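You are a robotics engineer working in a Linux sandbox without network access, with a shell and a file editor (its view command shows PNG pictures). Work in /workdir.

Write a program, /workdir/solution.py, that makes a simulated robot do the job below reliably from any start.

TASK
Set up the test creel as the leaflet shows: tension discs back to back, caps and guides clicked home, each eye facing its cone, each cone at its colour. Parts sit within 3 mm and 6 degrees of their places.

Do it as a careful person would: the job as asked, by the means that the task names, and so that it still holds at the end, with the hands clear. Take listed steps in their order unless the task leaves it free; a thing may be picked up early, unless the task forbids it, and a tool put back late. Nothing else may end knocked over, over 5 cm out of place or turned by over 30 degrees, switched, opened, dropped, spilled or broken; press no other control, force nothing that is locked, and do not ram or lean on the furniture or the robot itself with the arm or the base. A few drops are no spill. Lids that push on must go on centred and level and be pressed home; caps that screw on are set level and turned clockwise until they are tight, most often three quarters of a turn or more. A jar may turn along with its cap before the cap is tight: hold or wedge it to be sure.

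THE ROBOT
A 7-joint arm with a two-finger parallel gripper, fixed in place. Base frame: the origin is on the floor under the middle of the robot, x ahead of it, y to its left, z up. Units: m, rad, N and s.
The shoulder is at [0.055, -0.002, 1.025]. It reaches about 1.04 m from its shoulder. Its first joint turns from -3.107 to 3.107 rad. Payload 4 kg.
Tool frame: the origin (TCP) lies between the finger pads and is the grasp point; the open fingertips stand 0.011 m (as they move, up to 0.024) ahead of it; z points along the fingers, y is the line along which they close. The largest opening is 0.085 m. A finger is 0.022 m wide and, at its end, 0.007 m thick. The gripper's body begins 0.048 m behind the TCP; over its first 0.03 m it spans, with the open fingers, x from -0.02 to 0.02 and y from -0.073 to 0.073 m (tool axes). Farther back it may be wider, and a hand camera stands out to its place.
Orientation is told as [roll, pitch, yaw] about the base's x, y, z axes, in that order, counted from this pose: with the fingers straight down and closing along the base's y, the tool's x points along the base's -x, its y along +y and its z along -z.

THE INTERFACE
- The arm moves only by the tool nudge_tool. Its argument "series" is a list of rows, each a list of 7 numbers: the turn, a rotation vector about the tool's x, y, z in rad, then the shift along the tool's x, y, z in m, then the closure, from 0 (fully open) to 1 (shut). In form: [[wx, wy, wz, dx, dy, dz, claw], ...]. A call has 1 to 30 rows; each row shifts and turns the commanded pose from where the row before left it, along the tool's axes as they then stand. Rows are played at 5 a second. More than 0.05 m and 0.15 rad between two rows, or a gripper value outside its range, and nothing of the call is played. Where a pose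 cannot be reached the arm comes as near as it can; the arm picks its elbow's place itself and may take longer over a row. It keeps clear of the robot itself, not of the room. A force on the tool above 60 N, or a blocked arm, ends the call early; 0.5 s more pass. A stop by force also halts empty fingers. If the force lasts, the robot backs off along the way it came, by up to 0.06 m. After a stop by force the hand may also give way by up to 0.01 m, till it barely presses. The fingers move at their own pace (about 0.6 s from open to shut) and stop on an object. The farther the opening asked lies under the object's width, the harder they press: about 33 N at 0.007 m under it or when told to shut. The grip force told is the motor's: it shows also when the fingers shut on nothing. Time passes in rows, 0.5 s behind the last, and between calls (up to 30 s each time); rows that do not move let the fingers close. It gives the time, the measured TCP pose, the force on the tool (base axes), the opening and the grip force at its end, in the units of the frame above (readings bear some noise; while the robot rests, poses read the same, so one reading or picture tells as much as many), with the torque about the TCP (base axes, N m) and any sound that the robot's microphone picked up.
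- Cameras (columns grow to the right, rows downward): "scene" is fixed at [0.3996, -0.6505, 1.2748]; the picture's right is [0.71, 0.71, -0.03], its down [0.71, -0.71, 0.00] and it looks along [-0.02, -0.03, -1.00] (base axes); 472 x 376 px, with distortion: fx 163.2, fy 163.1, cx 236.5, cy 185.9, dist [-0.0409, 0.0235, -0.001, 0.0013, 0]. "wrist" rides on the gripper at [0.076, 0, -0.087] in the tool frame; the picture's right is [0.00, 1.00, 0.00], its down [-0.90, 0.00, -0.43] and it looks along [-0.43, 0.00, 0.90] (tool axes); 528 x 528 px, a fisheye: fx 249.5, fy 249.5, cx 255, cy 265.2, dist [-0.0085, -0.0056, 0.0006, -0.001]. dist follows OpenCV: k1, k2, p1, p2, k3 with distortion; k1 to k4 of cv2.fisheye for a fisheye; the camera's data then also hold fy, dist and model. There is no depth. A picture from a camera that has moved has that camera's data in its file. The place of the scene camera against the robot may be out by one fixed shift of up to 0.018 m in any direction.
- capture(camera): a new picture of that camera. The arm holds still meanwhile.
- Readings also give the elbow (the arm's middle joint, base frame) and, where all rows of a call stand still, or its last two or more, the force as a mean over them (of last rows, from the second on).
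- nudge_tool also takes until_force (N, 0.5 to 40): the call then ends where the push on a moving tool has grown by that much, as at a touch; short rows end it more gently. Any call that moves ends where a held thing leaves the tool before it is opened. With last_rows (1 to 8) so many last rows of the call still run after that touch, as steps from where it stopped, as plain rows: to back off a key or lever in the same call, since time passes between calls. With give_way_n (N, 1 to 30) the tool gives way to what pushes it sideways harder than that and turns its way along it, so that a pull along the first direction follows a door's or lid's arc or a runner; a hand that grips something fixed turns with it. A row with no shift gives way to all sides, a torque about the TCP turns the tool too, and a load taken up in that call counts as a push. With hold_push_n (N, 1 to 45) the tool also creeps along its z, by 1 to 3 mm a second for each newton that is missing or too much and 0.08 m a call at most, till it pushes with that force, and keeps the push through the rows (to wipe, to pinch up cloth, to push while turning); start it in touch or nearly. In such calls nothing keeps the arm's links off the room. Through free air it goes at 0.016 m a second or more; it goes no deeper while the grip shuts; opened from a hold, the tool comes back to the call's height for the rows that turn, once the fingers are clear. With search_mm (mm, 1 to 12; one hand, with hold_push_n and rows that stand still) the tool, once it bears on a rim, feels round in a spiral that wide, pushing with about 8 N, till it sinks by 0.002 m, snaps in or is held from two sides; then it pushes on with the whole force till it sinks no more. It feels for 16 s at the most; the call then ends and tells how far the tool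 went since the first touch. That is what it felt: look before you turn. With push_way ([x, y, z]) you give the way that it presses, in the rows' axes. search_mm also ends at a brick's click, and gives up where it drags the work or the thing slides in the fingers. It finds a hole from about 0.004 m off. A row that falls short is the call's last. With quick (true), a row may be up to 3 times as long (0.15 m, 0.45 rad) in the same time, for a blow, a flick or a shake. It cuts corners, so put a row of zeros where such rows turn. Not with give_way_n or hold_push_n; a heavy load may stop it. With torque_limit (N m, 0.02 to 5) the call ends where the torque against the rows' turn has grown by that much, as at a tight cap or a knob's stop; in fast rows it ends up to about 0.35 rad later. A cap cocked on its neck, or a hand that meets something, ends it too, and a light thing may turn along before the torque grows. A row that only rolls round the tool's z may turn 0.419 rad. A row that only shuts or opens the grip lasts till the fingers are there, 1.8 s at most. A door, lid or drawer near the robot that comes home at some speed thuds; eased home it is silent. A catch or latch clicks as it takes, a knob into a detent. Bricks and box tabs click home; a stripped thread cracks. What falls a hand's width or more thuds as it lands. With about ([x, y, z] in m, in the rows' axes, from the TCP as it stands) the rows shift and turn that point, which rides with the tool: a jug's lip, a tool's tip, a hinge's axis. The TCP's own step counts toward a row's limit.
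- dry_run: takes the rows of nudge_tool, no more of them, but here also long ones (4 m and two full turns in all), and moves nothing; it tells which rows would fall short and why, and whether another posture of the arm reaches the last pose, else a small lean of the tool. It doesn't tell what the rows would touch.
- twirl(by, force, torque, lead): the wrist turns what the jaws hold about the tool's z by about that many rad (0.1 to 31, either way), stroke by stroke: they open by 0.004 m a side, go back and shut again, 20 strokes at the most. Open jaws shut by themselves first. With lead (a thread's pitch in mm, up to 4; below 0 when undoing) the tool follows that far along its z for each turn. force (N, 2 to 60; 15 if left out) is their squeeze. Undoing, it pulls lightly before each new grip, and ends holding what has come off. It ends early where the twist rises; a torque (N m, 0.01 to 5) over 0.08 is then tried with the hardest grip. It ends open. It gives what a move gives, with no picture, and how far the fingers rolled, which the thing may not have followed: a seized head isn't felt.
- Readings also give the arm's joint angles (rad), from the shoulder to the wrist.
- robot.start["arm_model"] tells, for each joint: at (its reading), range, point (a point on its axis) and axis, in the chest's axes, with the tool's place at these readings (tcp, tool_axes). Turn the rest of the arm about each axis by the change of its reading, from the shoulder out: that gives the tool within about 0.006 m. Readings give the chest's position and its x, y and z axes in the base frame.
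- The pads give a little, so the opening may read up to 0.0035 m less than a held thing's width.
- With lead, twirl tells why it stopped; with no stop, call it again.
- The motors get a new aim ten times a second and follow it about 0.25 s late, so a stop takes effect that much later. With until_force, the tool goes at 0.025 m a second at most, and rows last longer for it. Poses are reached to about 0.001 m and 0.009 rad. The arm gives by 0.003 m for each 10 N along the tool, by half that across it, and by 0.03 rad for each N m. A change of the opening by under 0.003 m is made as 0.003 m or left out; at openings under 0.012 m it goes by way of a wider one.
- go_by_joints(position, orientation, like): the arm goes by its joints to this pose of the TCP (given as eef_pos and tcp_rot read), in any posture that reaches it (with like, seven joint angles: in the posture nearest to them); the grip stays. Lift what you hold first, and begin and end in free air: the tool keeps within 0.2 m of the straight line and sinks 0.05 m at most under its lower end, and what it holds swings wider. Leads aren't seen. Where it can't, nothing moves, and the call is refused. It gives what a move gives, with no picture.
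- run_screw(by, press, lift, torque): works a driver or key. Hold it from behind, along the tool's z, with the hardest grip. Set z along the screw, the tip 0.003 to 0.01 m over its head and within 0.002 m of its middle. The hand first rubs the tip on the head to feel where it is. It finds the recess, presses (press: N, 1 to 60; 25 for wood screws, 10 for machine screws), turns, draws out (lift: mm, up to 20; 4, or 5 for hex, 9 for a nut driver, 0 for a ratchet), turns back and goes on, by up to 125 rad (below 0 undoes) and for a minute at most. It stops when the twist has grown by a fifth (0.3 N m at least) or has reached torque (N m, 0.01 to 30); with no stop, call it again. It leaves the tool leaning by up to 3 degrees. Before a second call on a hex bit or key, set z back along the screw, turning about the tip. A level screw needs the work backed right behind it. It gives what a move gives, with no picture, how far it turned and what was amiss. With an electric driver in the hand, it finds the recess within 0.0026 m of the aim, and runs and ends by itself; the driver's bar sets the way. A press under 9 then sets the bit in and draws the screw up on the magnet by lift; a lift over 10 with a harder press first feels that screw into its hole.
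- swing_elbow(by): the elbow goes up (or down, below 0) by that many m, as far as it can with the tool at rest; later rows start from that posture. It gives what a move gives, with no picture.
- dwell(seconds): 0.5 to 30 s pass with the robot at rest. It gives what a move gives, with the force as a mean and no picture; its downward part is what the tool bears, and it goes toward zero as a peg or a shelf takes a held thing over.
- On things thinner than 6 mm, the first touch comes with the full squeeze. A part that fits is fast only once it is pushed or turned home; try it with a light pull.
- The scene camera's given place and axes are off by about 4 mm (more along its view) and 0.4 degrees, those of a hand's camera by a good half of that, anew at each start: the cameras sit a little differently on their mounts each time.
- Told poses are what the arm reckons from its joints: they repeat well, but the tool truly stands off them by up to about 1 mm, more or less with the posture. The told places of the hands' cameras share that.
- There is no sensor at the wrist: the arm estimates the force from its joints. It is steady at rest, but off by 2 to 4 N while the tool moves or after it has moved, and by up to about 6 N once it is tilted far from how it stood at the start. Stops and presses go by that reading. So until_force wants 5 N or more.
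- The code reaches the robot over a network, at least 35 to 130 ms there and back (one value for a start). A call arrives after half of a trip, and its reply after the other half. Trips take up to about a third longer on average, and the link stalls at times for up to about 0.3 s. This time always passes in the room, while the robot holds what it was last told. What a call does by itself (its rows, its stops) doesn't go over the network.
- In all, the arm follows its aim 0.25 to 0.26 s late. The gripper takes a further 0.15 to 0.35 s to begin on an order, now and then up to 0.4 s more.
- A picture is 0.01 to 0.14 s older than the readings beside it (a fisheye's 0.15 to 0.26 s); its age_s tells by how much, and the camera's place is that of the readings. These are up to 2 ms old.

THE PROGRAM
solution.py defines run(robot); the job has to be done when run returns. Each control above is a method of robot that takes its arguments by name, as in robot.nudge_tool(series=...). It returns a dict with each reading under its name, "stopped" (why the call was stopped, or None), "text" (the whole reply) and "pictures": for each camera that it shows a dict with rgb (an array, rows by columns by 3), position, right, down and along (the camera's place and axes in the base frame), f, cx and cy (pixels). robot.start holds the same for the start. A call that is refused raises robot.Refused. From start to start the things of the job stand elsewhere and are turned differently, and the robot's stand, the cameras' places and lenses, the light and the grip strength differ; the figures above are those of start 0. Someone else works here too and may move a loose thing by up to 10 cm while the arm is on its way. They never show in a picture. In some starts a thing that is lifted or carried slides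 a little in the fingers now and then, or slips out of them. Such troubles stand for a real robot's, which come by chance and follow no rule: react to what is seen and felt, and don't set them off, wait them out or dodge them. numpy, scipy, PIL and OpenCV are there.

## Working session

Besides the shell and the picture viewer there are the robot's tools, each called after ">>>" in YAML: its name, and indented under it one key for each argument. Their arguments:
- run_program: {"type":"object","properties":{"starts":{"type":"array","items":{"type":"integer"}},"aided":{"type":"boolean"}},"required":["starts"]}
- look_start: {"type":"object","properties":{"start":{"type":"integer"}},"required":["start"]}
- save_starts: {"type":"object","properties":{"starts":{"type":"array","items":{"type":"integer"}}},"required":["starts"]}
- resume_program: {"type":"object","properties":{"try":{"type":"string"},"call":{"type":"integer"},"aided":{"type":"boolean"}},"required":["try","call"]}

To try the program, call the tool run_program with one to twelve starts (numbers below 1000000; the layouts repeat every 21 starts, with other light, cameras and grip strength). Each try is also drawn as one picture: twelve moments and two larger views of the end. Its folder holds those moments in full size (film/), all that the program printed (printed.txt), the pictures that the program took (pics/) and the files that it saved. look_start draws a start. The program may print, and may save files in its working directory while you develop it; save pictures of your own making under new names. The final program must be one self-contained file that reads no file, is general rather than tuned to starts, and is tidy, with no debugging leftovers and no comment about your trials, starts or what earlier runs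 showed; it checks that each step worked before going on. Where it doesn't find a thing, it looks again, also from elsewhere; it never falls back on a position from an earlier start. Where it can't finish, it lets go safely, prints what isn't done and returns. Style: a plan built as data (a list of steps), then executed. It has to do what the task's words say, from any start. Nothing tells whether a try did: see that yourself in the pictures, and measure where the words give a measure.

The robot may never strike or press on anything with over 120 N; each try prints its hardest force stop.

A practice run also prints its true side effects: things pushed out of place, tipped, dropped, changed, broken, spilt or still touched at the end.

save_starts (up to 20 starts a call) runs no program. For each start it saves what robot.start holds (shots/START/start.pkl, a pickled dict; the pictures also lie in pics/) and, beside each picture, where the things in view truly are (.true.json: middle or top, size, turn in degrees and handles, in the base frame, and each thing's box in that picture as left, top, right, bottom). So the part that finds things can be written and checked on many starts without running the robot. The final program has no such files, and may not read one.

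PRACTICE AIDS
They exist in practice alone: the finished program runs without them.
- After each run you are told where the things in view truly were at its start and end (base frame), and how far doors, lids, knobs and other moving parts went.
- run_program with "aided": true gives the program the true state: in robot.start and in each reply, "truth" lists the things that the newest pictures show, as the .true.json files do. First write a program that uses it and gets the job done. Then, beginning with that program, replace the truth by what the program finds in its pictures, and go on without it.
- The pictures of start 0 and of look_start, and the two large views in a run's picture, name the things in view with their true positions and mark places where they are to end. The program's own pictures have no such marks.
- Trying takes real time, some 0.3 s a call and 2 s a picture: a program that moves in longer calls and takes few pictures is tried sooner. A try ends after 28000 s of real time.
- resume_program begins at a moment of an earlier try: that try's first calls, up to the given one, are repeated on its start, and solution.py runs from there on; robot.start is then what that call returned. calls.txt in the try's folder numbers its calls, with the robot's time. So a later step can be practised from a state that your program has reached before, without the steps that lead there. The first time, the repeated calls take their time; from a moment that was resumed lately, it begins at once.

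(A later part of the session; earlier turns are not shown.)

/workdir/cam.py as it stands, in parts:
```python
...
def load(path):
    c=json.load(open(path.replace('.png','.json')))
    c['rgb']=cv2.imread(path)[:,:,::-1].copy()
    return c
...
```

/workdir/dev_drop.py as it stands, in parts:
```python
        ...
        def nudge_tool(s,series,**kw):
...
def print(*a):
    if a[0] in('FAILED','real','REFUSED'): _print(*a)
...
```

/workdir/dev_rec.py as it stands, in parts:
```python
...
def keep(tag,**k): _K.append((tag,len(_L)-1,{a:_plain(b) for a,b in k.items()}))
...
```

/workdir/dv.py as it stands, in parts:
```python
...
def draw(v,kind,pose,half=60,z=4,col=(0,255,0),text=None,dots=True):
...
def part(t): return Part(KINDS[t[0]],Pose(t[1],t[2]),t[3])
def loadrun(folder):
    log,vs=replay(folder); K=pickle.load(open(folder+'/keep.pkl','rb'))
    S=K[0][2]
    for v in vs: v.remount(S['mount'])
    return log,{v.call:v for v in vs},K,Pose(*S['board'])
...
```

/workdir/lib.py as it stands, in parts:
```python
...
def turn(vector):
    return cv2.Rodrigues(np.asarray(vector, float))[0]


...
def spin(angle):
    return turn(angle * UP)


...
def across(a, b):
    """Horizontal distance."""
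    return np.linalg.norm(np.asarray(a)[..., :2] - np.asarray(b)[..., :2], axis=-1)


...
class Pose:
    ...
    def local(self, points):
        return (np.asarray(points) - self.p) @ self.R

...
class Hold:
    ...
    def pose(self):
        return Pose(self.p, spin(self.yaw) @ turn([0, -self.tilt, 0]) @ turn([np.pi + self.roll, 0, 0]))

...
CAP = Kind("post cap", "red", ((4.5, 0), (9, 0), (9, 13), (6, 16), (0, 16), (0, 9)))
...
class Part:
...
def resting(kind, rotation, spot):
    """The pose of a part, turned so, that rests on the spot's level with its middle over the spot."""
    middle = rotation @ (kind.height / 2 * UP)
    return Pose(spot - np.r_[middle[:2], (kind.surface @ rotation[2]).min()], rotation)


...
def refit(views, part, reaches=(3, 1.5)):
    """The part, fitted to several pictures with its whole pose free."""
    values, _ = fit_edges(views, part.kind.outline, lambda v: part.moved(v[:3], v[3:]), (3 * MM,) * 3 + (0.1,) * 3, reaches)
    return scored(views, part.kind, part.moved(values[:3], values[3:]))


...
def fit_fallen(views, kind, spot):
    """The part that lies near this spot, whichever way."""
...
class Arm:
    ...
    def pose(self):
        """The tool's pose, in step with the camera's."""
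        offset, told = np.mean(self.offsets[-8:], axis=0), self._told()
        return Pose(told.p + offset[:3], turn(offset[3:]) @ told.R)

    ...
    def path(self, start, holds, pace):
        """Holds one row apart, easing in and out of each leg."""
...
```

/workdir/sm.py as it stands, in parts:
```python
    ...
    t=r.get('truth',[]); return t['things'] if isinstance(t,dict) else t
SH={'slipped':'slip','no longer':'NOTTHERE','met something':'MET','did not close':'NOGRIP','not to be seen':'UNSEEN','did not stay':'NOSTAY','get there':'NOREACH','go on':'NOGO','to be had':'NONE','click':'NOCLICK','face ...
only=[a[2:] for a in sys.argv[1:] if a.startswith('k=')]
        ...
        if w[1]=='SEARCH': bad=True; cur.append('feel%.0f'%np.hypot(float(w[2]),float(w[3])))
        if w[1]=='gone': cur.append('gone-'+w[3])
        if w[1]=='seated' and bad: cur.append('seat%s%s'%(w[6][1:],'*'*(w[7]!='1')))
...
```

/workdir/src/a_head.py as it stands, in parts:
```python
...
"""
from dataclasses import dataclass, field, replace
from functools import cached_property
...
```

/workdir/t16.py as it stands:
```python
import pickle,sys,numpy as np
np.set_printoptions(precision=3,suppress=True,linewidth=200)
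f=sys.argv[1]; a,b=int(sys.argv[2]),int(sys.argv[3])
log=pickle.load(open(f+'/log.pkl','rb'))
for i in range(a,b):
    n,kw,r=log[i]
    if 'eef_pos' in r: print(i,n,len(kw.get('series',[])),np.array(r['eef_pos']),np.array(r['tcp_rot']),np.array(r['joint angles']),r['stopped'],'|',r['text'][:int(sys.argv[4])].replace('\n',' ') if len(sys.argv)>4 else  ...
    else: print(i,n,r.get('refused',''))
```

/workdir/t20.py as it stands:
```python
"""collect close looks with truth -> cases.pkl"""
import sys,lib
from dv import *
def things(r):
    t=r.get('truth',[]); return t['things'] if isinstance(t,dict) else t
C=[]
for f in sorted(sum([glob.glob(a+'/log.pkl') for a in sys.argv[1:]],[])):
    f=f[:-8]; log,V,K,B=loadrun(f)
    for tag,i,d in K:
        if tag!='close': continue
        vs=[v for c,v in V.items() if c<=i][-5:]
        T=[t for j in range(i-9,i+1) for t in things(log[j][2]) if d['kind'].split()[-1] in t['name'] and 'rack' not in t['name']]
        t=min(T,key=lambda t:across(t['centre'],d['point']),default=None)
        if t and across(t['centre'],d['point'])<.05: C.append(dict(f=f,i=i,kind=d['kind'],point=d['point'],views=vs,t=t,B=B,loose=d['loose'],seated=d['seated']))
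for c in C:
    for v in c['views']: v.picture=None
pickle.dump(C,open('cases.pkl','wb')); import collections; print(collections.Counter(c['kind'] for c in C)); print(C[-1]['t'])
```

>>> run_program:
  starts: [13,14,15,16]
  aided: true

```text
start 13: the program crashed; ended at 1302 s after 786 calls; force stops 0; side effects: cr guide is still touched; picture: runs/015_start13/film.png
truly, at the start (base frame, m): tension disc middle [0.588, -0.032, 0.744], turned -130.0 degrees; tension disc middle [0.636, -0.082, 0.744], turned 12.0 degrees; tension weight middle [0.506, -0.241, 0.748], turned -46.0 degrees; pink sample cone middle [0.312, -0.763, 0.792], turned -143.0 degrees; tension disc middle [0.529, -0.127, 0.744], turned -117.0 degrees; tension disc middle [0.585, -0.34, 0.744], turned -144.0 degrees; tension weight middle [0.491, -0.499, 0.748], turned -96.0 degrees; teal sample cone middle [0.1, -0.711, 0.792], turned 40.0 degrees; tension disc middle [0.423, -0.199, 0.744], turned -142.0 degrees; tension disc middle [0.553, -0.204, 0.744], turned -124.0 degrees; tension weight middle [0.564, -0.504, 0.748], turned 144.0 degrees; yellow sample cone middle [0.447, -0.547, 0.792], turned 130.0 degrees; post cap middle [0.247, -0.481, 0.748], turned -158.0 degrees; eye guide middle [0.184, -0.527, 0.774], turned -112.0 degrees; post cap middle [0.131, -0.466, 0.748], turned -106.0 degrees; eye guide middle [0.161, -0.583, 0.774], turned -112.0 degrees
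truly, at the end (base frame, m): tension disc middle [0.397, -0.398, 0.767], turned -176.0 degrees; tension disc middle [0.398, -0.398, 0.776], turned -26.0 degrees; tension weight middle [0.469, -0.328, 0.781], turned 141.0 degrees; pink sample cone middle [0.312, -0.763, 0.792], turned -143.0 degrees; tension disc middle [0.327, -0.469, 0.776], turned 119.0 degrees; tension weight middle [0.327, -0.468, 0.781], turned -94.0 degrees; teal sample cone middle [0.1, -0.711, 0.792], turned 40.0 degrees; tension disc middle [0.328, -0.469, 0.767], turned -153.0 degrees; tension disc middle [0.469, -0.328, 0.776], turned 139.0 degrees; tension weight middle [0.398, -0.398, 0.781], turned 59.0 degrees; yellow sample cone middle [0.447, -0.547, 0.792], turned 130.0 degrees; post cap middle [0.327, -0.469, 0.811], turned 19.0 degrees; eye guide middle [0.426, -0.288, 0.782], turned -135.0 degrees; post cap middle [0.398, -0.398, 0.811], turned 6.0 degrees; eye guide middle [0.161, -0.583, 0.774], turned -112.0 degrees; post cap middle [0.469, -0.327, 0.811], turned -146.0 degrees
REFUSED go_by_joints it found no way there; nothing moved
REFUSED nudge_tool row 1 steps farther than a row can; nothing moved
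real 1525 cpu 149
Traceback (most recent call last):
  File "solution.py", line 2044, in run
    try: _run(rec)
         ~~~~^^^^^
  File "solution.py", line 2004, in run
    fitter.carry_out(step)
    ~~~~~~~~~~~~~~~~^^^^^^
  File "solution.py", line 1919, in carry_out
    self.empty_hand()
    ~~~~~~~~~~~~~~~^^
  File "solution.py", line 1808, in empty_hand
    self.lower(self.arm.hold.at_height(self.bench.top.p[2]), 0.003)
    ~~~~~~~~~~^^^^^^^^^^^^^^^^^^^^^^^^^^^^^^^^^^^^^^^^^^^^^^^^^^^^^
  File "solution.py", line 1739, in lower
    self.arm.move(hold, pace=pace, until_force=force)
    ~~~~~~~~~~~~~^^^^^^^^^^^^^^^^^^^^^^^^^^^^^^^^^^^^
  File "solution.py", line 1033, in move
    stopped = self._take(self.robot.nudge_tool(series=rows, **options))
                         ~~~~~~~~~~~~~~~~~~~~~^^^^^^^^^^^^^^^^^^^^^^^^
  File "solution.py", line 1995, in nudge_tool
    return robot.nudge_tool(series=series,**kw)
           ~~~~~~~~~~~~~~~~^^^^^^^^^^^^^^^^^^^^
  File "solution.py", line 2034, in f
    try: r=getattr(s._r,n)(**kw)
           ~~~~~~~~~~~~~~~^^^^^^
Refused: row 1 steps farther than a row can; nothing moved

start 14: the program crashed; ended at 1550 s after 920 calls; force stops 0; side effects: none; picture: runs/015_start14/film.png
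truly, at the start (base frame, m): tension disc middle [0.642, -0.088, 0.744], turned -137.0 degrees; tension disc middle [0.715, -0.268, 0.744], turned -108.0 degrees; pink sample cone middle [0.463, -0.715, 0.792], turned -135.0 degrees; tension disc middle [0.525, -0.094, 0.744], turned -143.0 degrees; tension disc middle [0.609, -0.337, 0.744], turned -150.0 degrees; tension weight middle [0.633, -0.029, 0.748], turned 75.0 degrees; teal sample cone middle [0.291, -0.864, 0.792], turned 30.0 degrees; tension disc middle [0.555, -0.212, 0.744], turned -121.0 degrees; tension disc middle [0.565, -0.303, 0.744], turned 48.0 degrees; yellow sample cone middle [0.369, -0.639, 0.792], turned -68.0 degrees; post cap middle [0.259, -0.349, 0.748], turned 134.0 degrees; eye guide middle [0.271, -0.69, 0.774], turned -169.0 degrees; post cap middle [0.191, -0.517, 0.748], turned -50.0 degrees; eye guide middle [0.212, -0.701, 0.774], turned -169.0 degrees; post cap middle [0.131, -0.579, 0.748], turned 66.0 degrees; eye guide middle [0.153, -0.713, 0.774], turned -169.0 degrees
truly, at the end (base frame, m): tension disc middle [0.505, -0.363, 0.776], turned -119.0 degrees; tension weight middle [0.504, -0.363, 0.781], turned -28.0 degrees; pink sample cone middle [0.556, -0.415, 0.806], turned -145.0 degrees; tension disc middle [0.504, -0.363, 0.767], turned -170.0 degrees; tension disc middle [0.433, -0.433, 0.776], turned 152.0 degrees; tension weight middle [0.434, -0.433, 0.781], turned 24.0 degrees; teal sample cone middle [0.485, -0.487, 0.806], turned 42.0 degrees; tension disc middle [0.433, -0.434, 0.767], turned -176.0 degrees; tension disc middle [0.363, -0.505, 0.776], turned -47.0 degrees; tension weight middle [0.363, -0.504, 0.781], turned -41.0 degrees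; yellow sample cone middle [0.415, -0.557, 0.806], turned -55.0 degrees; post cap middle [0.361, -0.476, 0.762], turned 127.0 degrees; eye guide middle [0.392, -0.393, 0.78], turned -135.0 degrees; post cap middle [0.433, -0.434, 0.811], turned -14.0 degrees; eye guide middle [0.463, -0.322, 0.78], turned -135.0 degrees; post cap middle [0.504, -0.363, 0.811], turned 105.0 degrees
FAILED right cap the right cap could not be fitted
real 1689 cpu 177
Traceback (most recent call last):
  File "solution.py", line 2044, in run
    try: _run(rec)
         ~~~~^^^^^
  File "solution.py", line 2008, in run
    fitter.review(); fitter.withdraw()
                     ~~~~~~~~~~~~~~~^^
  File "solution.py", line 1957, in withdraw
    with suppress(Trouble):
         ^^^^^^^^
NameError: name 'suppress' is not defined

start 15: the program crashed; ended at 1624 s after 984 calls; force stops 0; side effects: none; picture: runs/015_start15/film.png
truly, at the start (base frame, m): tension disc middle [0.585, -0.067, 0.744], turned -113.0 degrees; tension disc middle [0.637, -0.27, 0.744], turned -153.0 degrees; tension weight middle [0.45, -0.244, 0.748], turned 26.0 degrees; pink sample cone middle [0.356, -0.787, 0.792], turned 31.0 degrees; tension disc middle [0.525, -0.122, 0.744], turned -144.0 degrees; tension disc middle [0.72, -0.285, 0.744], turned -167.0 degrees; tension weight middle [0.614, -0.452, 0.748], turned -48.0 degrees; teal sample cone middle [0.297, -0.718, 0.792], turned -125.0 degrees; tension disc middle [0.583, -0.313, 0.744], turned -146.0 degrees; tension disc middle [0.551, -0.253, 0.744], turned 38.0 degrees; tension weight middle [0.724, -0.407, 0.748], turned -52.0 degrees; yellow sample cone middle [0.461, -0.601, 0.792], turned 153.0 degrees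; post cap middle [0.221, -0.495, 0.748], turned -108.0 degrees; eye guide middle [0.282, -0.561, 0.774], turned -143.0 degrees; post cap middle [0.125, -0.507, 0.748], turned 56.0 degrees; eye guide middle [0.234, -0.597, 0.774], turned -143.0 degrees
truly, at the end (base frame, m): tension disc middle [0.505, -0.363, 0.767], turned -143.0 degrees; tension disc middle [0.505, -0.362, 0.776], turned -166.0 degrees; tension weight middle [0.505, -0.363, 0.781], turned 33.0 degrees; pink sample cone middle [0.557, -0.415, 0.806], turned 95.0 degrees; tension disc middle [0.434, -0.434, 0.767], turned -170.0 degrees; tension disc middle [0.362, -0.504, 0.776], turned 157.0 degrees; tension weight middle [0.434, -0.434, 0.781], turned -52.0 degrees; teal sample cone middle [0.485, -0.486, 0.806], turned -102.0 degrees; tension disc middle [0.434, -0.434, 0.776], turned 15.0 degrees; tension weight middle [0.363, -0.504, 0.781], turned -157.0 degrees; yellow sample cone middle [0.415, -0.556, 0.806], turned 160.0 degrees; post cap middle [0.433, -0.433, 0.811], turned -85.0 degrees; eye guide middle [0.392, -0.392, 0.78], turned 45.0 degrees; post cap middle [0.504, -0.363, 0.811], turned 104.0 degrees; eye guide middle [0.305, -0.426, 0.757], turned -103.0 degrees; post cap middle [0.363, -0.504, 0.811], turned -149.0 degrees
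truly, parts that move: microscope focus knob turns from 0 (shut) to 120 (open) degrees: 0 at the start, 0 to 0 on the way, 0 at the end
FAILED right guide the right guide could not be fitted
real 1830 cpu 187
Traceback (most recent call last):
  File "solution.py", line 2044, in run
    try: _run(rec)
         ~~~~^^^^^
  File "solution.py", line 2008, in run
    fitter.review(); fitter.withdraw()
                     ~~~~~~~~~~~~~~~^^
  File "solution.py", line 1957, in withdraw
    with suppress(Trouble):
         ^^^^^^^^
NameError: name 'suppress' is not defined

start 16: the program crashed; ended at 1866 s after 1175 calls; force stops 0; side effects: none; picture: runs/015_start16/film.png
truly, at the start (base frame, m): tension disc middle [0.626, -0.123, 0.744], turned -137.0 degrees; tension disc middle [0.569, -0.304, 0.744], turned -137.0 degrees; tension weight middle [0.689, -0.317, 0.748], turned 150.0 degrees; pink sample cone middle [0.189, -0.716, 0.792], turned -59.0 degrees; tension disc middle [0.45, -0.095, 0.744], turned -148.0 degrees; tension disc middle [0.467, -0.291, 0.744], turned -63.0 degrees; tension weight middle [0.458, -0.541, 0.748], turned 30.0 degrees; teal sample cone middle [0.232, -0.83, 0.792], turned -64.0 degrees; tension disc middle [0.408, -0.21, 0.744], turned -141.0 degrees; tension disc middle [0.42, -0.242, 0.744], turned -2.0 degrees; tension weight middle [0.553, -0.427, 0.748], turned 17.0 degrees; yellow sample cone middle [0.383, -0.615, 0.792], turned 104.0 degrees; post cap middle [0.215, -0.539, 0.748], turned 69.0 degrees; eye guide middle [0.122, -0.565, 0.774], turned -118.0 degrees; post cap middle [0.049, -0.489, 0.748], turned -6.0 degrees; eye guide middle [0.094, -0.618, 0.774], turned -118.0 degrees
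truly, at the end (base frame, m): tension disc middle [0.363, -0.433, 0.767], turned 155.0 degrees; tension disc middle [0.433, -0.363, 0.776], turned -146.0 degrees; tension weight middle [0.291, -0.504, 0.781], turned -38.0 degrees; pink sample cone middle [0.486, -0.415, 0.806], turned -80.0 degrees; tension disc middle [0.433, -0.363, 0.767], turned -178.0 degrees; tension disc middle [0.363, -0.434, 0.776], turned -161.0 degrees; tension weight middle [0.433, -0.362, 0.781], turned 47.0 degrees; teal sample cone middle [0.415, -0.486, 0.806], turned -40.0 degrees; tension disc middle [0.292, -0.504, 0.776], turned -176.0 degrees; tension weight middle [0.363, -0.434, 0.781], turned -26.0 degrees; yellow sample cone middle [0.344, -0.557, 0.806], turned 109.0 degrees; post cap middle [0.363, -0.434, 0.811], turned 131.0 degrees; eye guide middle [0.322, -0.393, 0.78], turned 46.0 degrees; post cap middle [0.433, -0.363, 0.811], turned 41.0 degrees; eye guide middle [0.392, -0.322, 0.78], turned -139.0 degrees; post cap middle [0.292, -0.504, 0.811], turned 29.0 degrees
FAILED right guide the right guide could not be fitted
real 2004 cpu 207
Traceback (most recent call last):
  File "solution.py", line 2044, in run
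    try: _run(rec)
         ~~~~^^^^^
  File "solution.py", line 2008, in run
    fitter.review(); fitter.withdraw()
                     ~~~~~~~~~~~~~~~^^
  File "solution.py", line 1957, in withdraw
    with suppress(Trouble):
         ^^^^^^^^
NameError: name 'suppress' is not defined
```

```bash
cd /workdir; sed -i 's/^from dataclasses import/from contextlib import suppress\nfrom dataclasses import/' src/a_head.py; python - <<'E'
s=open('sm.py').read()
s=s.replace("        if w[1]=='gone'","        if w[1]=='STRAIGHTEN': cur.append('Z'+'!'*(w[2]=='True'))\n        if w[1]=='gone'").replace("'to be had'","'can be taken'")
open('sm.py','w').write(s)
E
python sm.py runs/015_* k=guide k=cone k=cap | cut -c1-700
```

```text
# runs/015_start13
left cap: D 392slip 414(40,120,-5 0° .82|e1 0°) S0[-0.0/-0.0] seat.65
middle cap: D 440slip 462(-43,31,9 90° .68|e1 89°) M15[0.0/0.0] 484(378,100,-4 0° .54|e2 89°) S0[-0.0/-0.0] feel12 seat.00 seat.00* 514UNSEEN seat.00* 547(36,-41,8 0° .83|e1 0°) S6[-0.2/-0.2] seat.63
right cap: M13[-0.3/-0.3] D 574slip 596(79,152,-6 180° .76|e1 180°) M17[1.0/-0.5] 620(339,98,-4 91° .67|e1 90°) S7[1.0/-0.6] seat.78* 654NOCLICK 654NONE 718(20,-202,-4 89° .65|e1 89°) M15[0.3/0.3] 741(379,99,-4 89° .64|e2 89°) S6[-0.3/1.2] Z! Z seat.78*
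left guide: D 785BLE stopped in row 10: the arm was blocked; the commanded pose
# runs/015_start14
right cap: D 438slip 460(-81,32,8 0° .75|e1 0°) S7[-0.0/-0.0] 462NOTTHERE seat.00* 495(-81,32,8 0° .80|e1 0°) S7[-0.0/-0.0] 497NOTTHERE seat.00* 530(-81,32,7 0° .80|e1 0°) S7[0.1/0.1] 532NOTTHERE seat.00* 565(-81,32,7 0° .79|e1 0°) S7[0.1/0.1] 567NOTTHERE seat.00* 600(-81,32,8 0° .80|e1 0°) S7[-0.0/-0.0] 602NOTTHERE seat.00* 635(-81,32,7 0° .79|e1 0°) S7[0.1/0.1] 637NOTTHERE FAILED
left guide: D 649slip 671(91,166,-5 98° .62|e1 99°) S2[0.2/0.2] seat.69
right guide: M13[0.0/0.0] D 713slip 735(154,64,1 58° .10|e62 0°) 746(189,322,9 0° .15|e269 0°) 757(383,106,-6 99° .59|e2 99°) S7[-0.7/1.0] Z seat.61* seat.66
yellow cone: D 801slip seat.63*
teal cone: D 822slip 844(-11,-167,31 65° .58|e2 65°) M11[0.3/0.3] 868(387,108,4 95° .50|e1 96°) S6[-0.8/0.9] Z seat.40*
# runs/015_start15
left guide: D 365slip 387(-28,153,-5 98° .62|e2 99°) S2[-0.0/-0.0] seat.68 seat.66
middle guide: D 420slip 442(-86,108,3 128° .44|e3 126°) M16[0.0/0.0] 464(340,100,-5 98° .62|e2 99°) S11[-0.7/1.0] seat.65* 489YAW S2[-0.0/-0.0] feel2 seat.73
right guide: 504NONE 557NONE 610NONE 663NONE 716NONE 769NONE 822NONE FAILED
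yellow cone: D 832slip seat.63*
teal cone: D 855slip 877(-66,-188,10 101° .52|e6 96°) M12[0.3/0.3] 900(342,99,4 96° .51|e1 96°) S6[-0.8/0.9] Z seat.37*
pink cone: D 958(341,103,38 0° .60|e1 0°) 958BLE the held thing left the tool
 S0[-0.0/-0.0] seat.65
# runs/015_start16
middle cap: D 503slip 525(-4,39,8 0° .77|e1 0°) S7[0.1/0.1] seat.67
left guide: D 586(-239,104,-3 90° .53|e1 92°) 586BLE the held thing left the tool
 S2[-0.0/-0.0] seat.67 seat.63*
middle guide: D 628slip 650(-321,42,-6 93° .56|e107 92°) S15[0.9/-0.7] feel1 seat.68* 676YAW S0[-0.0/-0.0] seat.68
right guide: 692NONE 745NONE 798NONE 851NONE 904NONE 957NONE 1010NONE FAILED
yellow cone: D 1020slip 1042(-118,-152,9 91° .63|e2 91°) M11[0.0/0.0] 1067(379,19,5 97° .57|e1 96°) S6[-0.8/0.9] Z seat.59*
teal cone: D 1107slip seat.41*
pink cone: D 1129slip 1151(-26,-134,38 0° .61|e1 0°) S1[0.1/0.1] seat.59
```

```bash
cd /workdir; awk '$1>=620 && $1<=655 || $1>=741' runs/015_start13/notes.txt | cut -c1-130; echo; awk '$1>=586 && $1<=622' runs/015_start16/notes.txt | cut -c1-130; python t16.py runs/015_start13 747 752 | cut -c1-150; python t16.py runs/015_start13 780 787 | cut -c1-200
```

```text
620 inspect post cap [576.1 -96.5 749.2] [576.0 -97.7 749.7] 91 0.67
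620 choice True 6.68 tilt 1.04 -0.56 twist -0.52 -1.20 w 18.00 early 0.00
622 seen [576.0 -97.7 749.7] 0.67 [-0.7 0.4 -0.0] 0.67 
625 grip 17.50 40.60 [-0.1 -0.5 -0.1]
632 thread 0.67 0.45 [-2.0 -2.8 2.9]
633 down 0.55 [-2.4 -3.3 2.4]
634 press 12 [-0.3 -0.7 0.5] [-1.4 -2.4 1.3] [] True
648 seated [-0.1 0.4 0.8] -0.00 0.78 5 t 1081.60
651 press 25 [-0.1 -0.1 -9.5] [-6.8 5.0 23.0] [] False
654 TROUBLE the part does not click home
654 TROUBLE no post cap can be taken
741 inspect post cap [603.6 -68.0 748.6] [604.0 -68.4 750.0] 89 0.64
741 choice True 6.46 tilt -0.32 1.25 twist -1.28 0.36 w 18.00 early 0.00
743 seen [604.0 -68.4 750.0] 0.64 [0.1 -0.2 -0.0] 0.76 
746 grip 18.00 40.40 [0.7 -0.4 0.2]
748 STRAIGHTEN True [-1.4 1.3 -1.3 2.5 2.2 1.5 -2.2]
755 thread 0.87 0.44 [-6.5 -1.1 3.0]
756 down 0.34 [-6.6 -0.9 3.1]
757 press 12 [-1.0 0.4 -0.7] [-5.2 -0.5 0.2] [snap] True
761 STRAIGHTEN False [-2.3 1.7 -1.5 2.4 2.8 0.9 -1.2]
773 seated [-0.3 0.3 -0.6] -0.00 0.78 5 t 1278.40
773 == left guide
773 choice True 1.89 tilt -0.00 -0.00 twist 0.97 -0.13 w 22.00 early 0.00
775 seen [183.5 -527.9 773.9] 0.59 [-0.3 0.1 -0.0] 0.71 
778 grip 22.00 41.30 [0.1 0.3 0.0]
782 DROP 17 18 0.02
785 TROUBLE stopped in row 10: the arm was blocked; the commanded pose is now the measured one

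586 inspect eye guide [120.9 -565.9 774.7] [127.0 -538.2 751.0] 90 0.53
586 TROUBLE the held thing left the tool
586 choice True 1.90 tilt -0.00 -0.00 twist 1.04 -0.03 w 22.00 early 0.00
588 seen [93.3 -619.0 773.2] 0.58 [-6.0 -5.6 -0.0] 0.29 
593 grip 22.40 36.20 [0.6 -0.5 -0.1]
599 thread 0.09 0.47 [-0.1 -0.2 0.1]
600 down 0.47 [-0.2 -0.2 -0.3]
601 press 25 [0.1 0.3 -0.7] [-3.1 0.0 -2.8] [snap] True
605 seated [0.5 -0.0 -0.0] -5.36 0.67 1 t 1042.20
616 seated [-0.1 0.5 0.3] -3.43 0.63 5 t 1055.10
616 == middle guide
616 choice True 0.51 tilt -0.00 -0.00 twist 1.08 0.19 w 22.00 early 0.00
618 seen [64.6 -671.7 772.8] 0.55 [-5.8 -5.6 -0.0] 0.71 
747 nudge_tool 3 [ 0.605 -0.072  0.789] [-0.007 -0.323  1.71 ] [-0.454  0.953 -0.305  1.311 -0.061  1.023 -1.14 ] None | 
748 nudge_tool 30 [ 0.367 -0.302  0.804] [-0.002  0.708  2.192] [-1.412  1.269 -1.299  2.529  2.236  1.539 -2.173] None | 
749 nudge_tool 10 [ 0.367 -0.302  1.04 ] [0.004 0.717 2.196] [-1.655  0.993 -2.114  2.197  1.517  1.66  -1.621] None | 
750 go_by_joints it found no way there; nothing moved
751 nudge_tool 8 [ 0.38  -0.314  1.04 ] [ 0.001 -0.002  2.37 ] [-1.487  0.942 -1.733  1.428  0.956  1.787 -0.833] None | 
780 nudge_tool 18 [ 0.427 -0.286  0.822] [0.003 0.002 2.356] [-0.791  0.654 -0.195  1.747  0.178  0.756 -0.281] None | 
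781 nudge_tool 2 [ 0.427 -0.286  0.822] [0.003 0.002 2.356] [-0.791  0.654 -0.195  1.747  0.178  0.756 -0.281] None | 
782 nudge_tool 1 [ 0.427 -0.286  0.822] [0.003 0.002 2.356] [-0.791  0.654 -0.195  1.747  0.178  0.756 -0.281] None | 
783 dwell 0 [ 0.427 -0.286  0.822] [0.003 0.002 2.356] [-0.791  0.654 -0.195  1.747  0.178  0.756 -0.281] None | 
784 nudge_tool 3 [ 0.427 -0.286  0.843] [-0.009 -0.002  2.356] [-0.808  0.62  -0.211  1.728  0.157  0.81  -0.258] None | 
785 nudge_tool 21 [ 0.422 -0.292  0.823] [-0.18  -0.004  2.358] [-0.99   0.67  -0.288  1.754 -0.003  0.737 -0.019] stopped in row 10: the arm was blocked; the commanded pose is now the measured one | 
786 nudge_tool row 1 steps farther than a row can; nothing moved
```

```bash
cd /workdir; cat > t24.py <<'E'
import pickle,sys,numpy as np
np.set_printoptions(precision=1,suppress=True,linewidth=200)
f=sys.argv[1]; a,b=int(sys.argv[2]),int(sys.argv[3])
log=pickle.load(open(f+'/log.pkl','rb')); p,R=pickle.load(open(f+'/keep.pkl','rb'))[0][2]['board']
for i in range(a,b):
    n,kw,r=log[i]
    if 'eef_pos' in r:
        t=r.get('truth',[]); t=t['things'] if isinstance(t,dict) else t
        t=min([x for x in t if sys.argv[4] in x['name']],key=lambda x:np.linalg.norm(np.subtract(x['centre'],r['eef_pos'])),default=None)
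        print(i,len(kw.get('series',[])),kw.get('until_force',''),(r['eef_pos']-p)@R*1e3,'w%.1f'%(r['width']*1e3),np.array(r['ft_force']),(r['stopped'] or '')[:40],r.get('heard') or '',t and ((t['centre']-p)@R*1e3),t and t.get('tilt'))
E
python t24.py runs/015_start13 646 655 cap; python - <<'E'
import glob,pickle,re,numpy as np,collections
R=collections.defaultdict(list)
for f in sorted(glob.glob('runs/01[0135]_*/log.pkl')):
    log=pickle.load(open(f,'rb'))
    for i,(n,kw,r) in enumerate(log):
        if 'left the tool' in (r.get('stopped') or '') and kw.get('until_force'): print(f,i,kw['until_force'],r['width'])
    for l in open(f[:-7]+'notes.txt'):
        w=l.replace('[',' ').replace(']',' ').split()
        if len(w)>1 and w[1]=='==': k=w[-1]
        if len(w)>1 and w[1]=='seen': R[k].append(float(w[9])/float(w[5]))
        if len(w)>1 and w[1]=='press' and log[int(w[0])][2].get('width',1)<.005: print(f[5:-8],k,l.strip())
for k in R: print(k,len(R[k]),np.sort(R[k]).round(2)[:12])
E
```

```text
647 7  [-152.2  110.1   69.3] w85.3 [-1.6 -1.6 -1.5]   [-99.6  12.5  58. ] 0
649 11  [-99.1  11.6 104.4] w0.0 [-1.2 -1.5 -1.1]   [ 0.8 12.5 57. ] 0
650 7 7 [-99.   12.7  91. ] w0.0 [-1.8 -0.6  1.1]   [ 0.8 12.5 57. ] 0
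651 11 25 [-99.2  12.3  81.6] w0.0 [-6.8  5.  23. ]   [ 0.8 12.5 57. ] 0
652 2  [-99.3  12.2  81.6] w0.0 [-2.8 -1.1  3.2]   [ 0.8 12.5 57. ] 0
653 3  [-99.2  12.5 107.3] w0.0 [-1.7 -1.9 -1.1]   [ 0.8 12.5 57. ] 0
654 1  [-99.2  12.4 107.4] w40.0 [-1.6 -1.7 -1.1]   [ 0.8 12.5 57. ] 0
011_start1 cap 251 press 25 [-0.0 -0.3 -1.4] [-0.9 1.7 4.0] [] True
011_start1 cap 253 press 40 [-0.6 -0.7 -2.8] [-1.2 0.3 6.5] [snap] True
011_start2 cap 253 press 25 [0.2 0.3 -1.3] [-0.2 -0.6 1.8] [snap] True
011_start2 cap 278 press 25 [-0.2 -0.2 -1.5] [0.2 -0.4 2.4] [snap] True
011_start3 cap 268 press 25 [0.2 0.1 -1.9] [0.4 -0.9 0.9] [snap] True
011_start3 cap 314 press 25 [0.5 -0.4 -0.6] [0.1 -0.7 2.3] [] True
011_start3 cap 316 press 40 [0.4 -0.7 -1.8] [0.3 -0.7 3.9] [snap] True
011_start4 cap 347 press 25 [-0.4 0.1 -1.9] [-1.2 -0.5 0.9] [snap] True
011_start5 cap 250 press 25 [0.1 0.6 -2.6] [-2.4 2.3 1.2] [snap] True
011_start5 cap 275 press 25 [-0.3 -0.6 -2.4] [-2.5 1.1 1.2] [snap] True
013_start10 cap 809 press 25 [0.5 -1.0 -2.1] [3.7 -1.0 -0.3] [snap] True
013_start10 cap 1202 press 25 [-0.1 -0.2 -2.0] [1.8 -1.2 2.1] [snap] True
013_start6 cap 951 press 25 [0.1 0.4 -2.0] [-0.2 1.3 -1.4] [snap] True
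015_start13 cap 651 press 25 [-0.1 -0.1 -9.5] [-6.8 5.0 23.0] [] False
015_start14 guide 786 press 25 [0.1 -0.6 -1.6] [0.2 -1.2 0.3] [snap] True
015_start15 cap 324 press 25 [-0.3 -0.4 -1.8] [0.8 0.1 -0.7] [snap] True
015_start15 cap 347 press 25 [0.2 -1.0 -0.8] [0.1 0.4 2.9] [] True
015_start15 cap 349 press 40 [0.1 -0.5 -2.1] [-1.2 1.9 4.1] [snap] True
015_start15 guide 405 press 25 [0.4 -0.9 -1.1] [-0.6 0.0 0.6] [snap] True
disc 154 [0.   0.   0.   0.   0.03 0.04 0.05 0.1  0.24 0.26 0.54 0.56]
weight 63 [0.   0.73 0.77 0.86 0.86 0.86 0.86 0.87 0.88 0.88 0.9  0.91]
cap 72 [0.3  0.34 0.35 0.41 0.41 0.44 0.47 0.79 0.83 0.88 0.89 0.9 ]
guide 56 [0.   0.5  0.58 0.79 0.82 0.87 0.9  0.92 0.93 0.94 0.97 0.98]
cone 61 [0.65 0.66 0.68 0.72 0.75 0.76 0.77 0.78 0.79 0.8  0.8  0.8 ]
```

```bash
cd /workdir; python - <<'E'
import glob,pickle,re,numpy as np,collections
R=collections.defaultdict(list)
for f in sorted(glob.glob('runs/0*/log.pkl')):
    import os
    if not os.path.exists(f[:-7]+'notes.txt'): continue
    log=pickle.load(open(f,'rb'))
    for l in open(f[:-7]+'notes.txt'):
        w=l.replace('[',' ').replace(']',' ').split()
        if len(w)>1 and w[1]=='==': k=w[-1]
        if len(w)>1 and w[1]=='press' and w[0].isdigit():
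            r=log[int(w[0])][2]; R[k,r['width']>.005,w[2],'snap' in l].append(float(w[5]))
for k in sorted(R): print(k,len(R[k]),np.sort(R[k])[:14])
E
ls runs/015_start13/film | head -3; python - <<'E'
import sys; sys.path.insert(0,'/workdir')
from dv import *
log,V,K,B=loadrun('runs/015_start13')
s=[d for t,i,d in K if t=='seated' and i==648][0]['part']; p=part(s)
vs=[v for c,v in V.items() if c<=648][-5:]
cv2.imwrite('v/a.png',np.hstack([draw(v,CAP,p.pose,45,2.4,dots=False) for v in vs])[:,:,::-1])
for i in (651,652,653): print(log[i][2]['wrist_torque'],log[i][2]['finger_force'],log[i][2]['tcp_rot'],log[i][2]['time_s'])
E
```

```text
('cap', False, '25', False) 4 [-9.5 -1.4 -0.8 -0.6]
('cap', False, '25', True) 10 [-2.6 -2.4 -2.1 -2.  -2.  -1.9 -1.9 -1.8 -1.5 -1.3]
('cap', False, '40', True) 3 [-2.8 -2.1 -1.8]
('cap', True, '12', False) 3 [0.4 0.5 0.6]
('cap', True, '12', True) 1 [-0.7]
('cap', True, '18', False) 8 [-0.2 -0.1 -0.   0.1  0.1  0.1  0.3  0.5]
('cap', True, '18', True) 10 [-1.9 -1.6 -1.4 -1.4 -1.3 -1.3 -1.3 -1.1 -1.1 -1. ]
('cap', True, '25', False) 7 [-13.7  -3.6  -2.1  -2.   -1.2  -0.8  -0.8]
('cap', True, '25', True) 19 [-7.4 -7.2 -7.1 -6.7 -6.7 -6.1 -6.  -4.8 -4.5 -4.2 -1.6 -1.2 -1.   0.4]
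('cap', True, '40', True) 1 [3.6]
('guide', False, '25', True) 2 [-1.6 -1.1]
('guide', True, '25', False) 10 [-1.2 -0.1 -0.1 -0.1  0.   0.   0.6  0.6  0.6  1. ]
('guide', True, '25', True) 23 [-1.8 -1.6 -1.4 -1.3 -1.2 -1.1 -0.8 -0.7 -0.7 -0.7 -0.5 -0.5 -0.5 -0.3]
('guide', True, '40', True) 9 [-12.6 -12.  -11.3  -8.8  -1.9   3.6   4.2   5.1   8.5]
00_0s.png
01_40s.png
02_74s.png
[0.41, -0.23, 0.01] 29.1 [0.004, 0.004, 2.36] 1089.2
[0.25, -0.31, -0.02] 29.0 [0.002, 0.0, 2.36] 1090.1
[0.25, -0.21, -0.16] 29.3 [0.002, 0.002, 2.358] 1091.2
```

View /workdir/v/a.png

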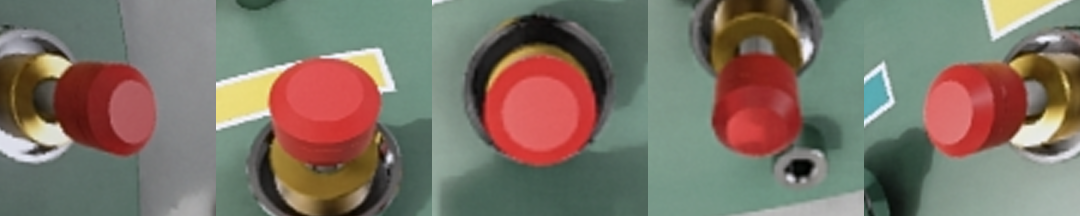

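```bash
cd /workdir; sed -n '648,653p' runs/015_start13/calls.txt | cut -c1-100; cat > solution.py <<'E'
import numpy as np
def run(robot):
    np.set_printoptions(precision=1,suppress=True)
    p0=np.array(robot.start['eef_pos'])
    for i in range(10):
        r=robot.nudge_tool(series=[[0,0,0,0,0,.002,1]])
        c=robot.capture(camera='wrist'); t=c.get('truth',[]); t=t['things'] if isinstance(t,dict) else t
        t=min([x for x in t if 'cap' in x['name']],key=lambda x:np.linalg.norm(x['centre']-p0),default=None)
        print((r['eef_pos']-p0)*1e3,r['ft_force'],r.get('heard'),t and (t['centre']-p0)*1e3,t and t.get('tilt'))
E
```

```text
648 1081.7 s capture
649 1084.5 s nudge_tool
650 1086.4 s nudge_tool
651 1089.2 s nudge_tool
652 1090.1 s nudge_tool
653 1091.2 s nudge_tool
```

>>> resume_program:
  try: "015_start13"
  call: 650
  aided: true

```text
start 13: the program ran to its end; ended at 1095 s after 20 calls; force stops 0; side effects: none; picture: runs/016_start13/film.png
truly, at the start (base frame, m): tension disc middle [0.588, -0.032, 0.744], turned -130.0 degrees; tension disc middle [0.636, -0.082, 0.744], turned 12.0 degrees; tension weight middle [0.506, -0.241, 0.748], turned -46.0 degrees; pink sample cone middle [0.312, -0.763, 0.792], turned -143.0 degrees; tension disc middle [0.529, -0.127, 0.744], turned -117.0 degrees; tension disc middle [0.585, -0.34, 0.744], turned -144.0 degrees; tension weight middle [0.491, -0.499, 0.748], turned -96.0 degrees; teal sample cone middle [0.1, -0.711, 0.792], turned 40.0 degrees; tension disc middle [0.423, -0.199, 0.744], turned -142.0 degrees; tension disc middle [0.553, -0.204, 0.744], turned -124.0 degrees; tension weight middle [0.564, -0.504, 0.748], turned 144.0 degrees; yellow sample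 cone middle [0.447, -0.547, 0.792], turned 130.0 degrees; post cap middle [0.247, -0.481, 0.748], turned -158.0 degrees; eye guide middle [0.184, -0.527, 0.774], turned -112.0 degrees; post cap middle [0.131, -0.466, 0.748], turned -106.0 degrees; eye guide middle [0.161, -0.583, 0.774], turned -112.0 degrees
truly, at the end (base frame, m): tension disc middle [0.397, -0.398, 0.767], turned -176.0 degrees; tension disc middle [0.398, -0.398, 0.776], turned -26.0 degrees; tension weight middle [0.469, -0.328, 0.781], turned 141.0 degrees; pink sample cone middle [0.312, -0.763, 0.792], turned -143.0 degrees; tension disc middle [0.468, -0.327, 0.767], turned -133.0 degrees; tension disc middle [0.327, -0.469, 0.776], turned 119.0 degrees; tension weight middle [0.327, -0.468, 0.781], turned -94.0 degrees; teal sample cone middle [0.1, -0.711, 0.792], turned 40.0 degrees; tension disc middle [0.328, -0.469, 0.767], turned -153.0 degrees; tension disc middle [0.469, -0.328, 0.776], turned 139.0 degrees; tension weight middle [0.398, -0.398, 0.781], turned 59.0 degrees; yellow sample cone middle [0.447, -0.547, 0.792], turned 130.0 degrees; post cap middle [0.564, -0.535, 0.749], turned -30.0 degrees; eye guide middle [0.184, -0.527, 0.774], turned -112.0 degrees; post cap middle [0.398, -0.398, 0.811], turned 6.0 degrees; eye guide middle [0.161, -0.583, 0.774], turned -112.0 degrees
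[ 0.  -0.3 -2.3] [-2.2, -1.1, 1.8] None [ 70.9  70.3 -34.1] 0
[-0.1 -0.1 -4.5] [-2.2, -1.3, 0.6] None [ 70.9  70.3 -34.1] 0
[ 0.  -0.3 -6.5] [-2.2, -1.1, 0.6] None [ 70.9  70.3 -34.1] 0
[ 0.  -0.3 -8.8] [-1.2, -0.8, 0.1] None [ 70.9  70.3 -34.1] 0
[ 0.2 -0.6 -9.2] [-1.1, -0.2, 1.2] None [ 70.9  70.3 -34.1] 0
[ 0.2 -0.6 -9.3] [-1.9, 0.7, 5.4] None [ 70.9  70.3 -34.1] 0
[ 0.2 -0.6 -9.3] [-2.4, 1.8, 8.7] None [ 70.9  70.3 -34.1] 0
[ 0.2 -0.6 -9.3] [-3.3, 2.8, 12.2] None [ 70.9  70.3 -34.1] 0
[ 0.2 -0.6 -9.3] [-3.9, 4.0, 15.5] None [ 70.9  70.3 -34.1] 0
[ 0.2 -0.6 -9.3] [-4.4, 4.8, 19.0] None [ 70.9  70.3 -34.1] 0
```

```bash
cd /workdir; python - <<'E'
from dv import *
log=pickle.load(open('runs/015_start13/log.pkl','rb')); B=Pose(*pickle.load(open('runs/015_start13/keep.pkl','rb'))[0][2]['board'])
r=log[647][2]; P=Pose(np.array(r['eef_pos']),Rotation.from_euler("xyz", r["tcp_rot"]).as_matrix() @ np.diag([-1.0, 1.0, -1.0])); o=[]
for row in log[649][1]['series']: P=P@Pose(np.array(row[3:6]),turn(row[:3])); o.append('%d,%d,%d'%tuple(B.local(P.p)*1e3))
print(o)
E
python t20.py runs/013_* runs/015_* | head -1; python - <<'E'
import sys; sys.path.insert(0,'/workdir')
from dv import *
for c in pickle.load(open('cases.pkl','rb')):
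    if c['kind']=='post cap' and c['i'] in (484,1029):
        k=CAP; base=np.r_[c['point'][:2],c['t']['centre'][2]-.009]; vs=c['views']; fa=fit_fallen(vs,k,base)
        print(c['i'],c['t'],fa.score,fa.pose.R[:,2],across(c['point'],c['t']['centre'])*1e3)
        base[:2]=c['t']['centre'][:2]
        print([round(refit(vs,Part(k,resting(k,spin(a)@turn([np.pi/2,0,0]),base))).score*100) for a in np.radians(np.arange(0,360,20))])
E
```

```text
['-146,100,69', '-134,77,69', '-116,45,69', '-103,22,68', '-98,12,68', '-98,12,74', '-98,12,86', '-98,12,98', '-98,12,103', '-98,12,103', '-98,12,103']
Counter({'tension disc': 57, 'post cap': 33, 'eye guide': 19, 'tension weight': 9, 'teal cone': 8, 'yellow cone': 6, 'pink cone': 3})
1029 {'name': 'post cap', 'centre': [0.38, -0.417, 0.763], 'size': [0.018, 0.018, 0.016], 'yaw': -41.0, 'tilt': 89, 'foot_top_z': [0.75, 0.775]} 0.5628163803454704 [-0.2  0.1  1. ] 1.506396351805239
[3, 7, 40, 44, 21, 0, 13, 41, 26, 11, 21, 42, 48, 20, 1, 17, 54, 22]
484 {'name': 'post cap', 'centre': [0.604, -0.067, 0.749], 'size': [0.018, 0.018, 0.016], 'yaw': -23.0, 'tilt': 89, 'foot_top_z': [0.736, 0.761]} 0.5607825672256812 [-0.   0.1  1. ] 1.007260287876375
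[16, 8, 20, 48, 43, 11, 7, 42, 65, 23, 12, 24, 48, 45, 19, 7, 30, 40]
```

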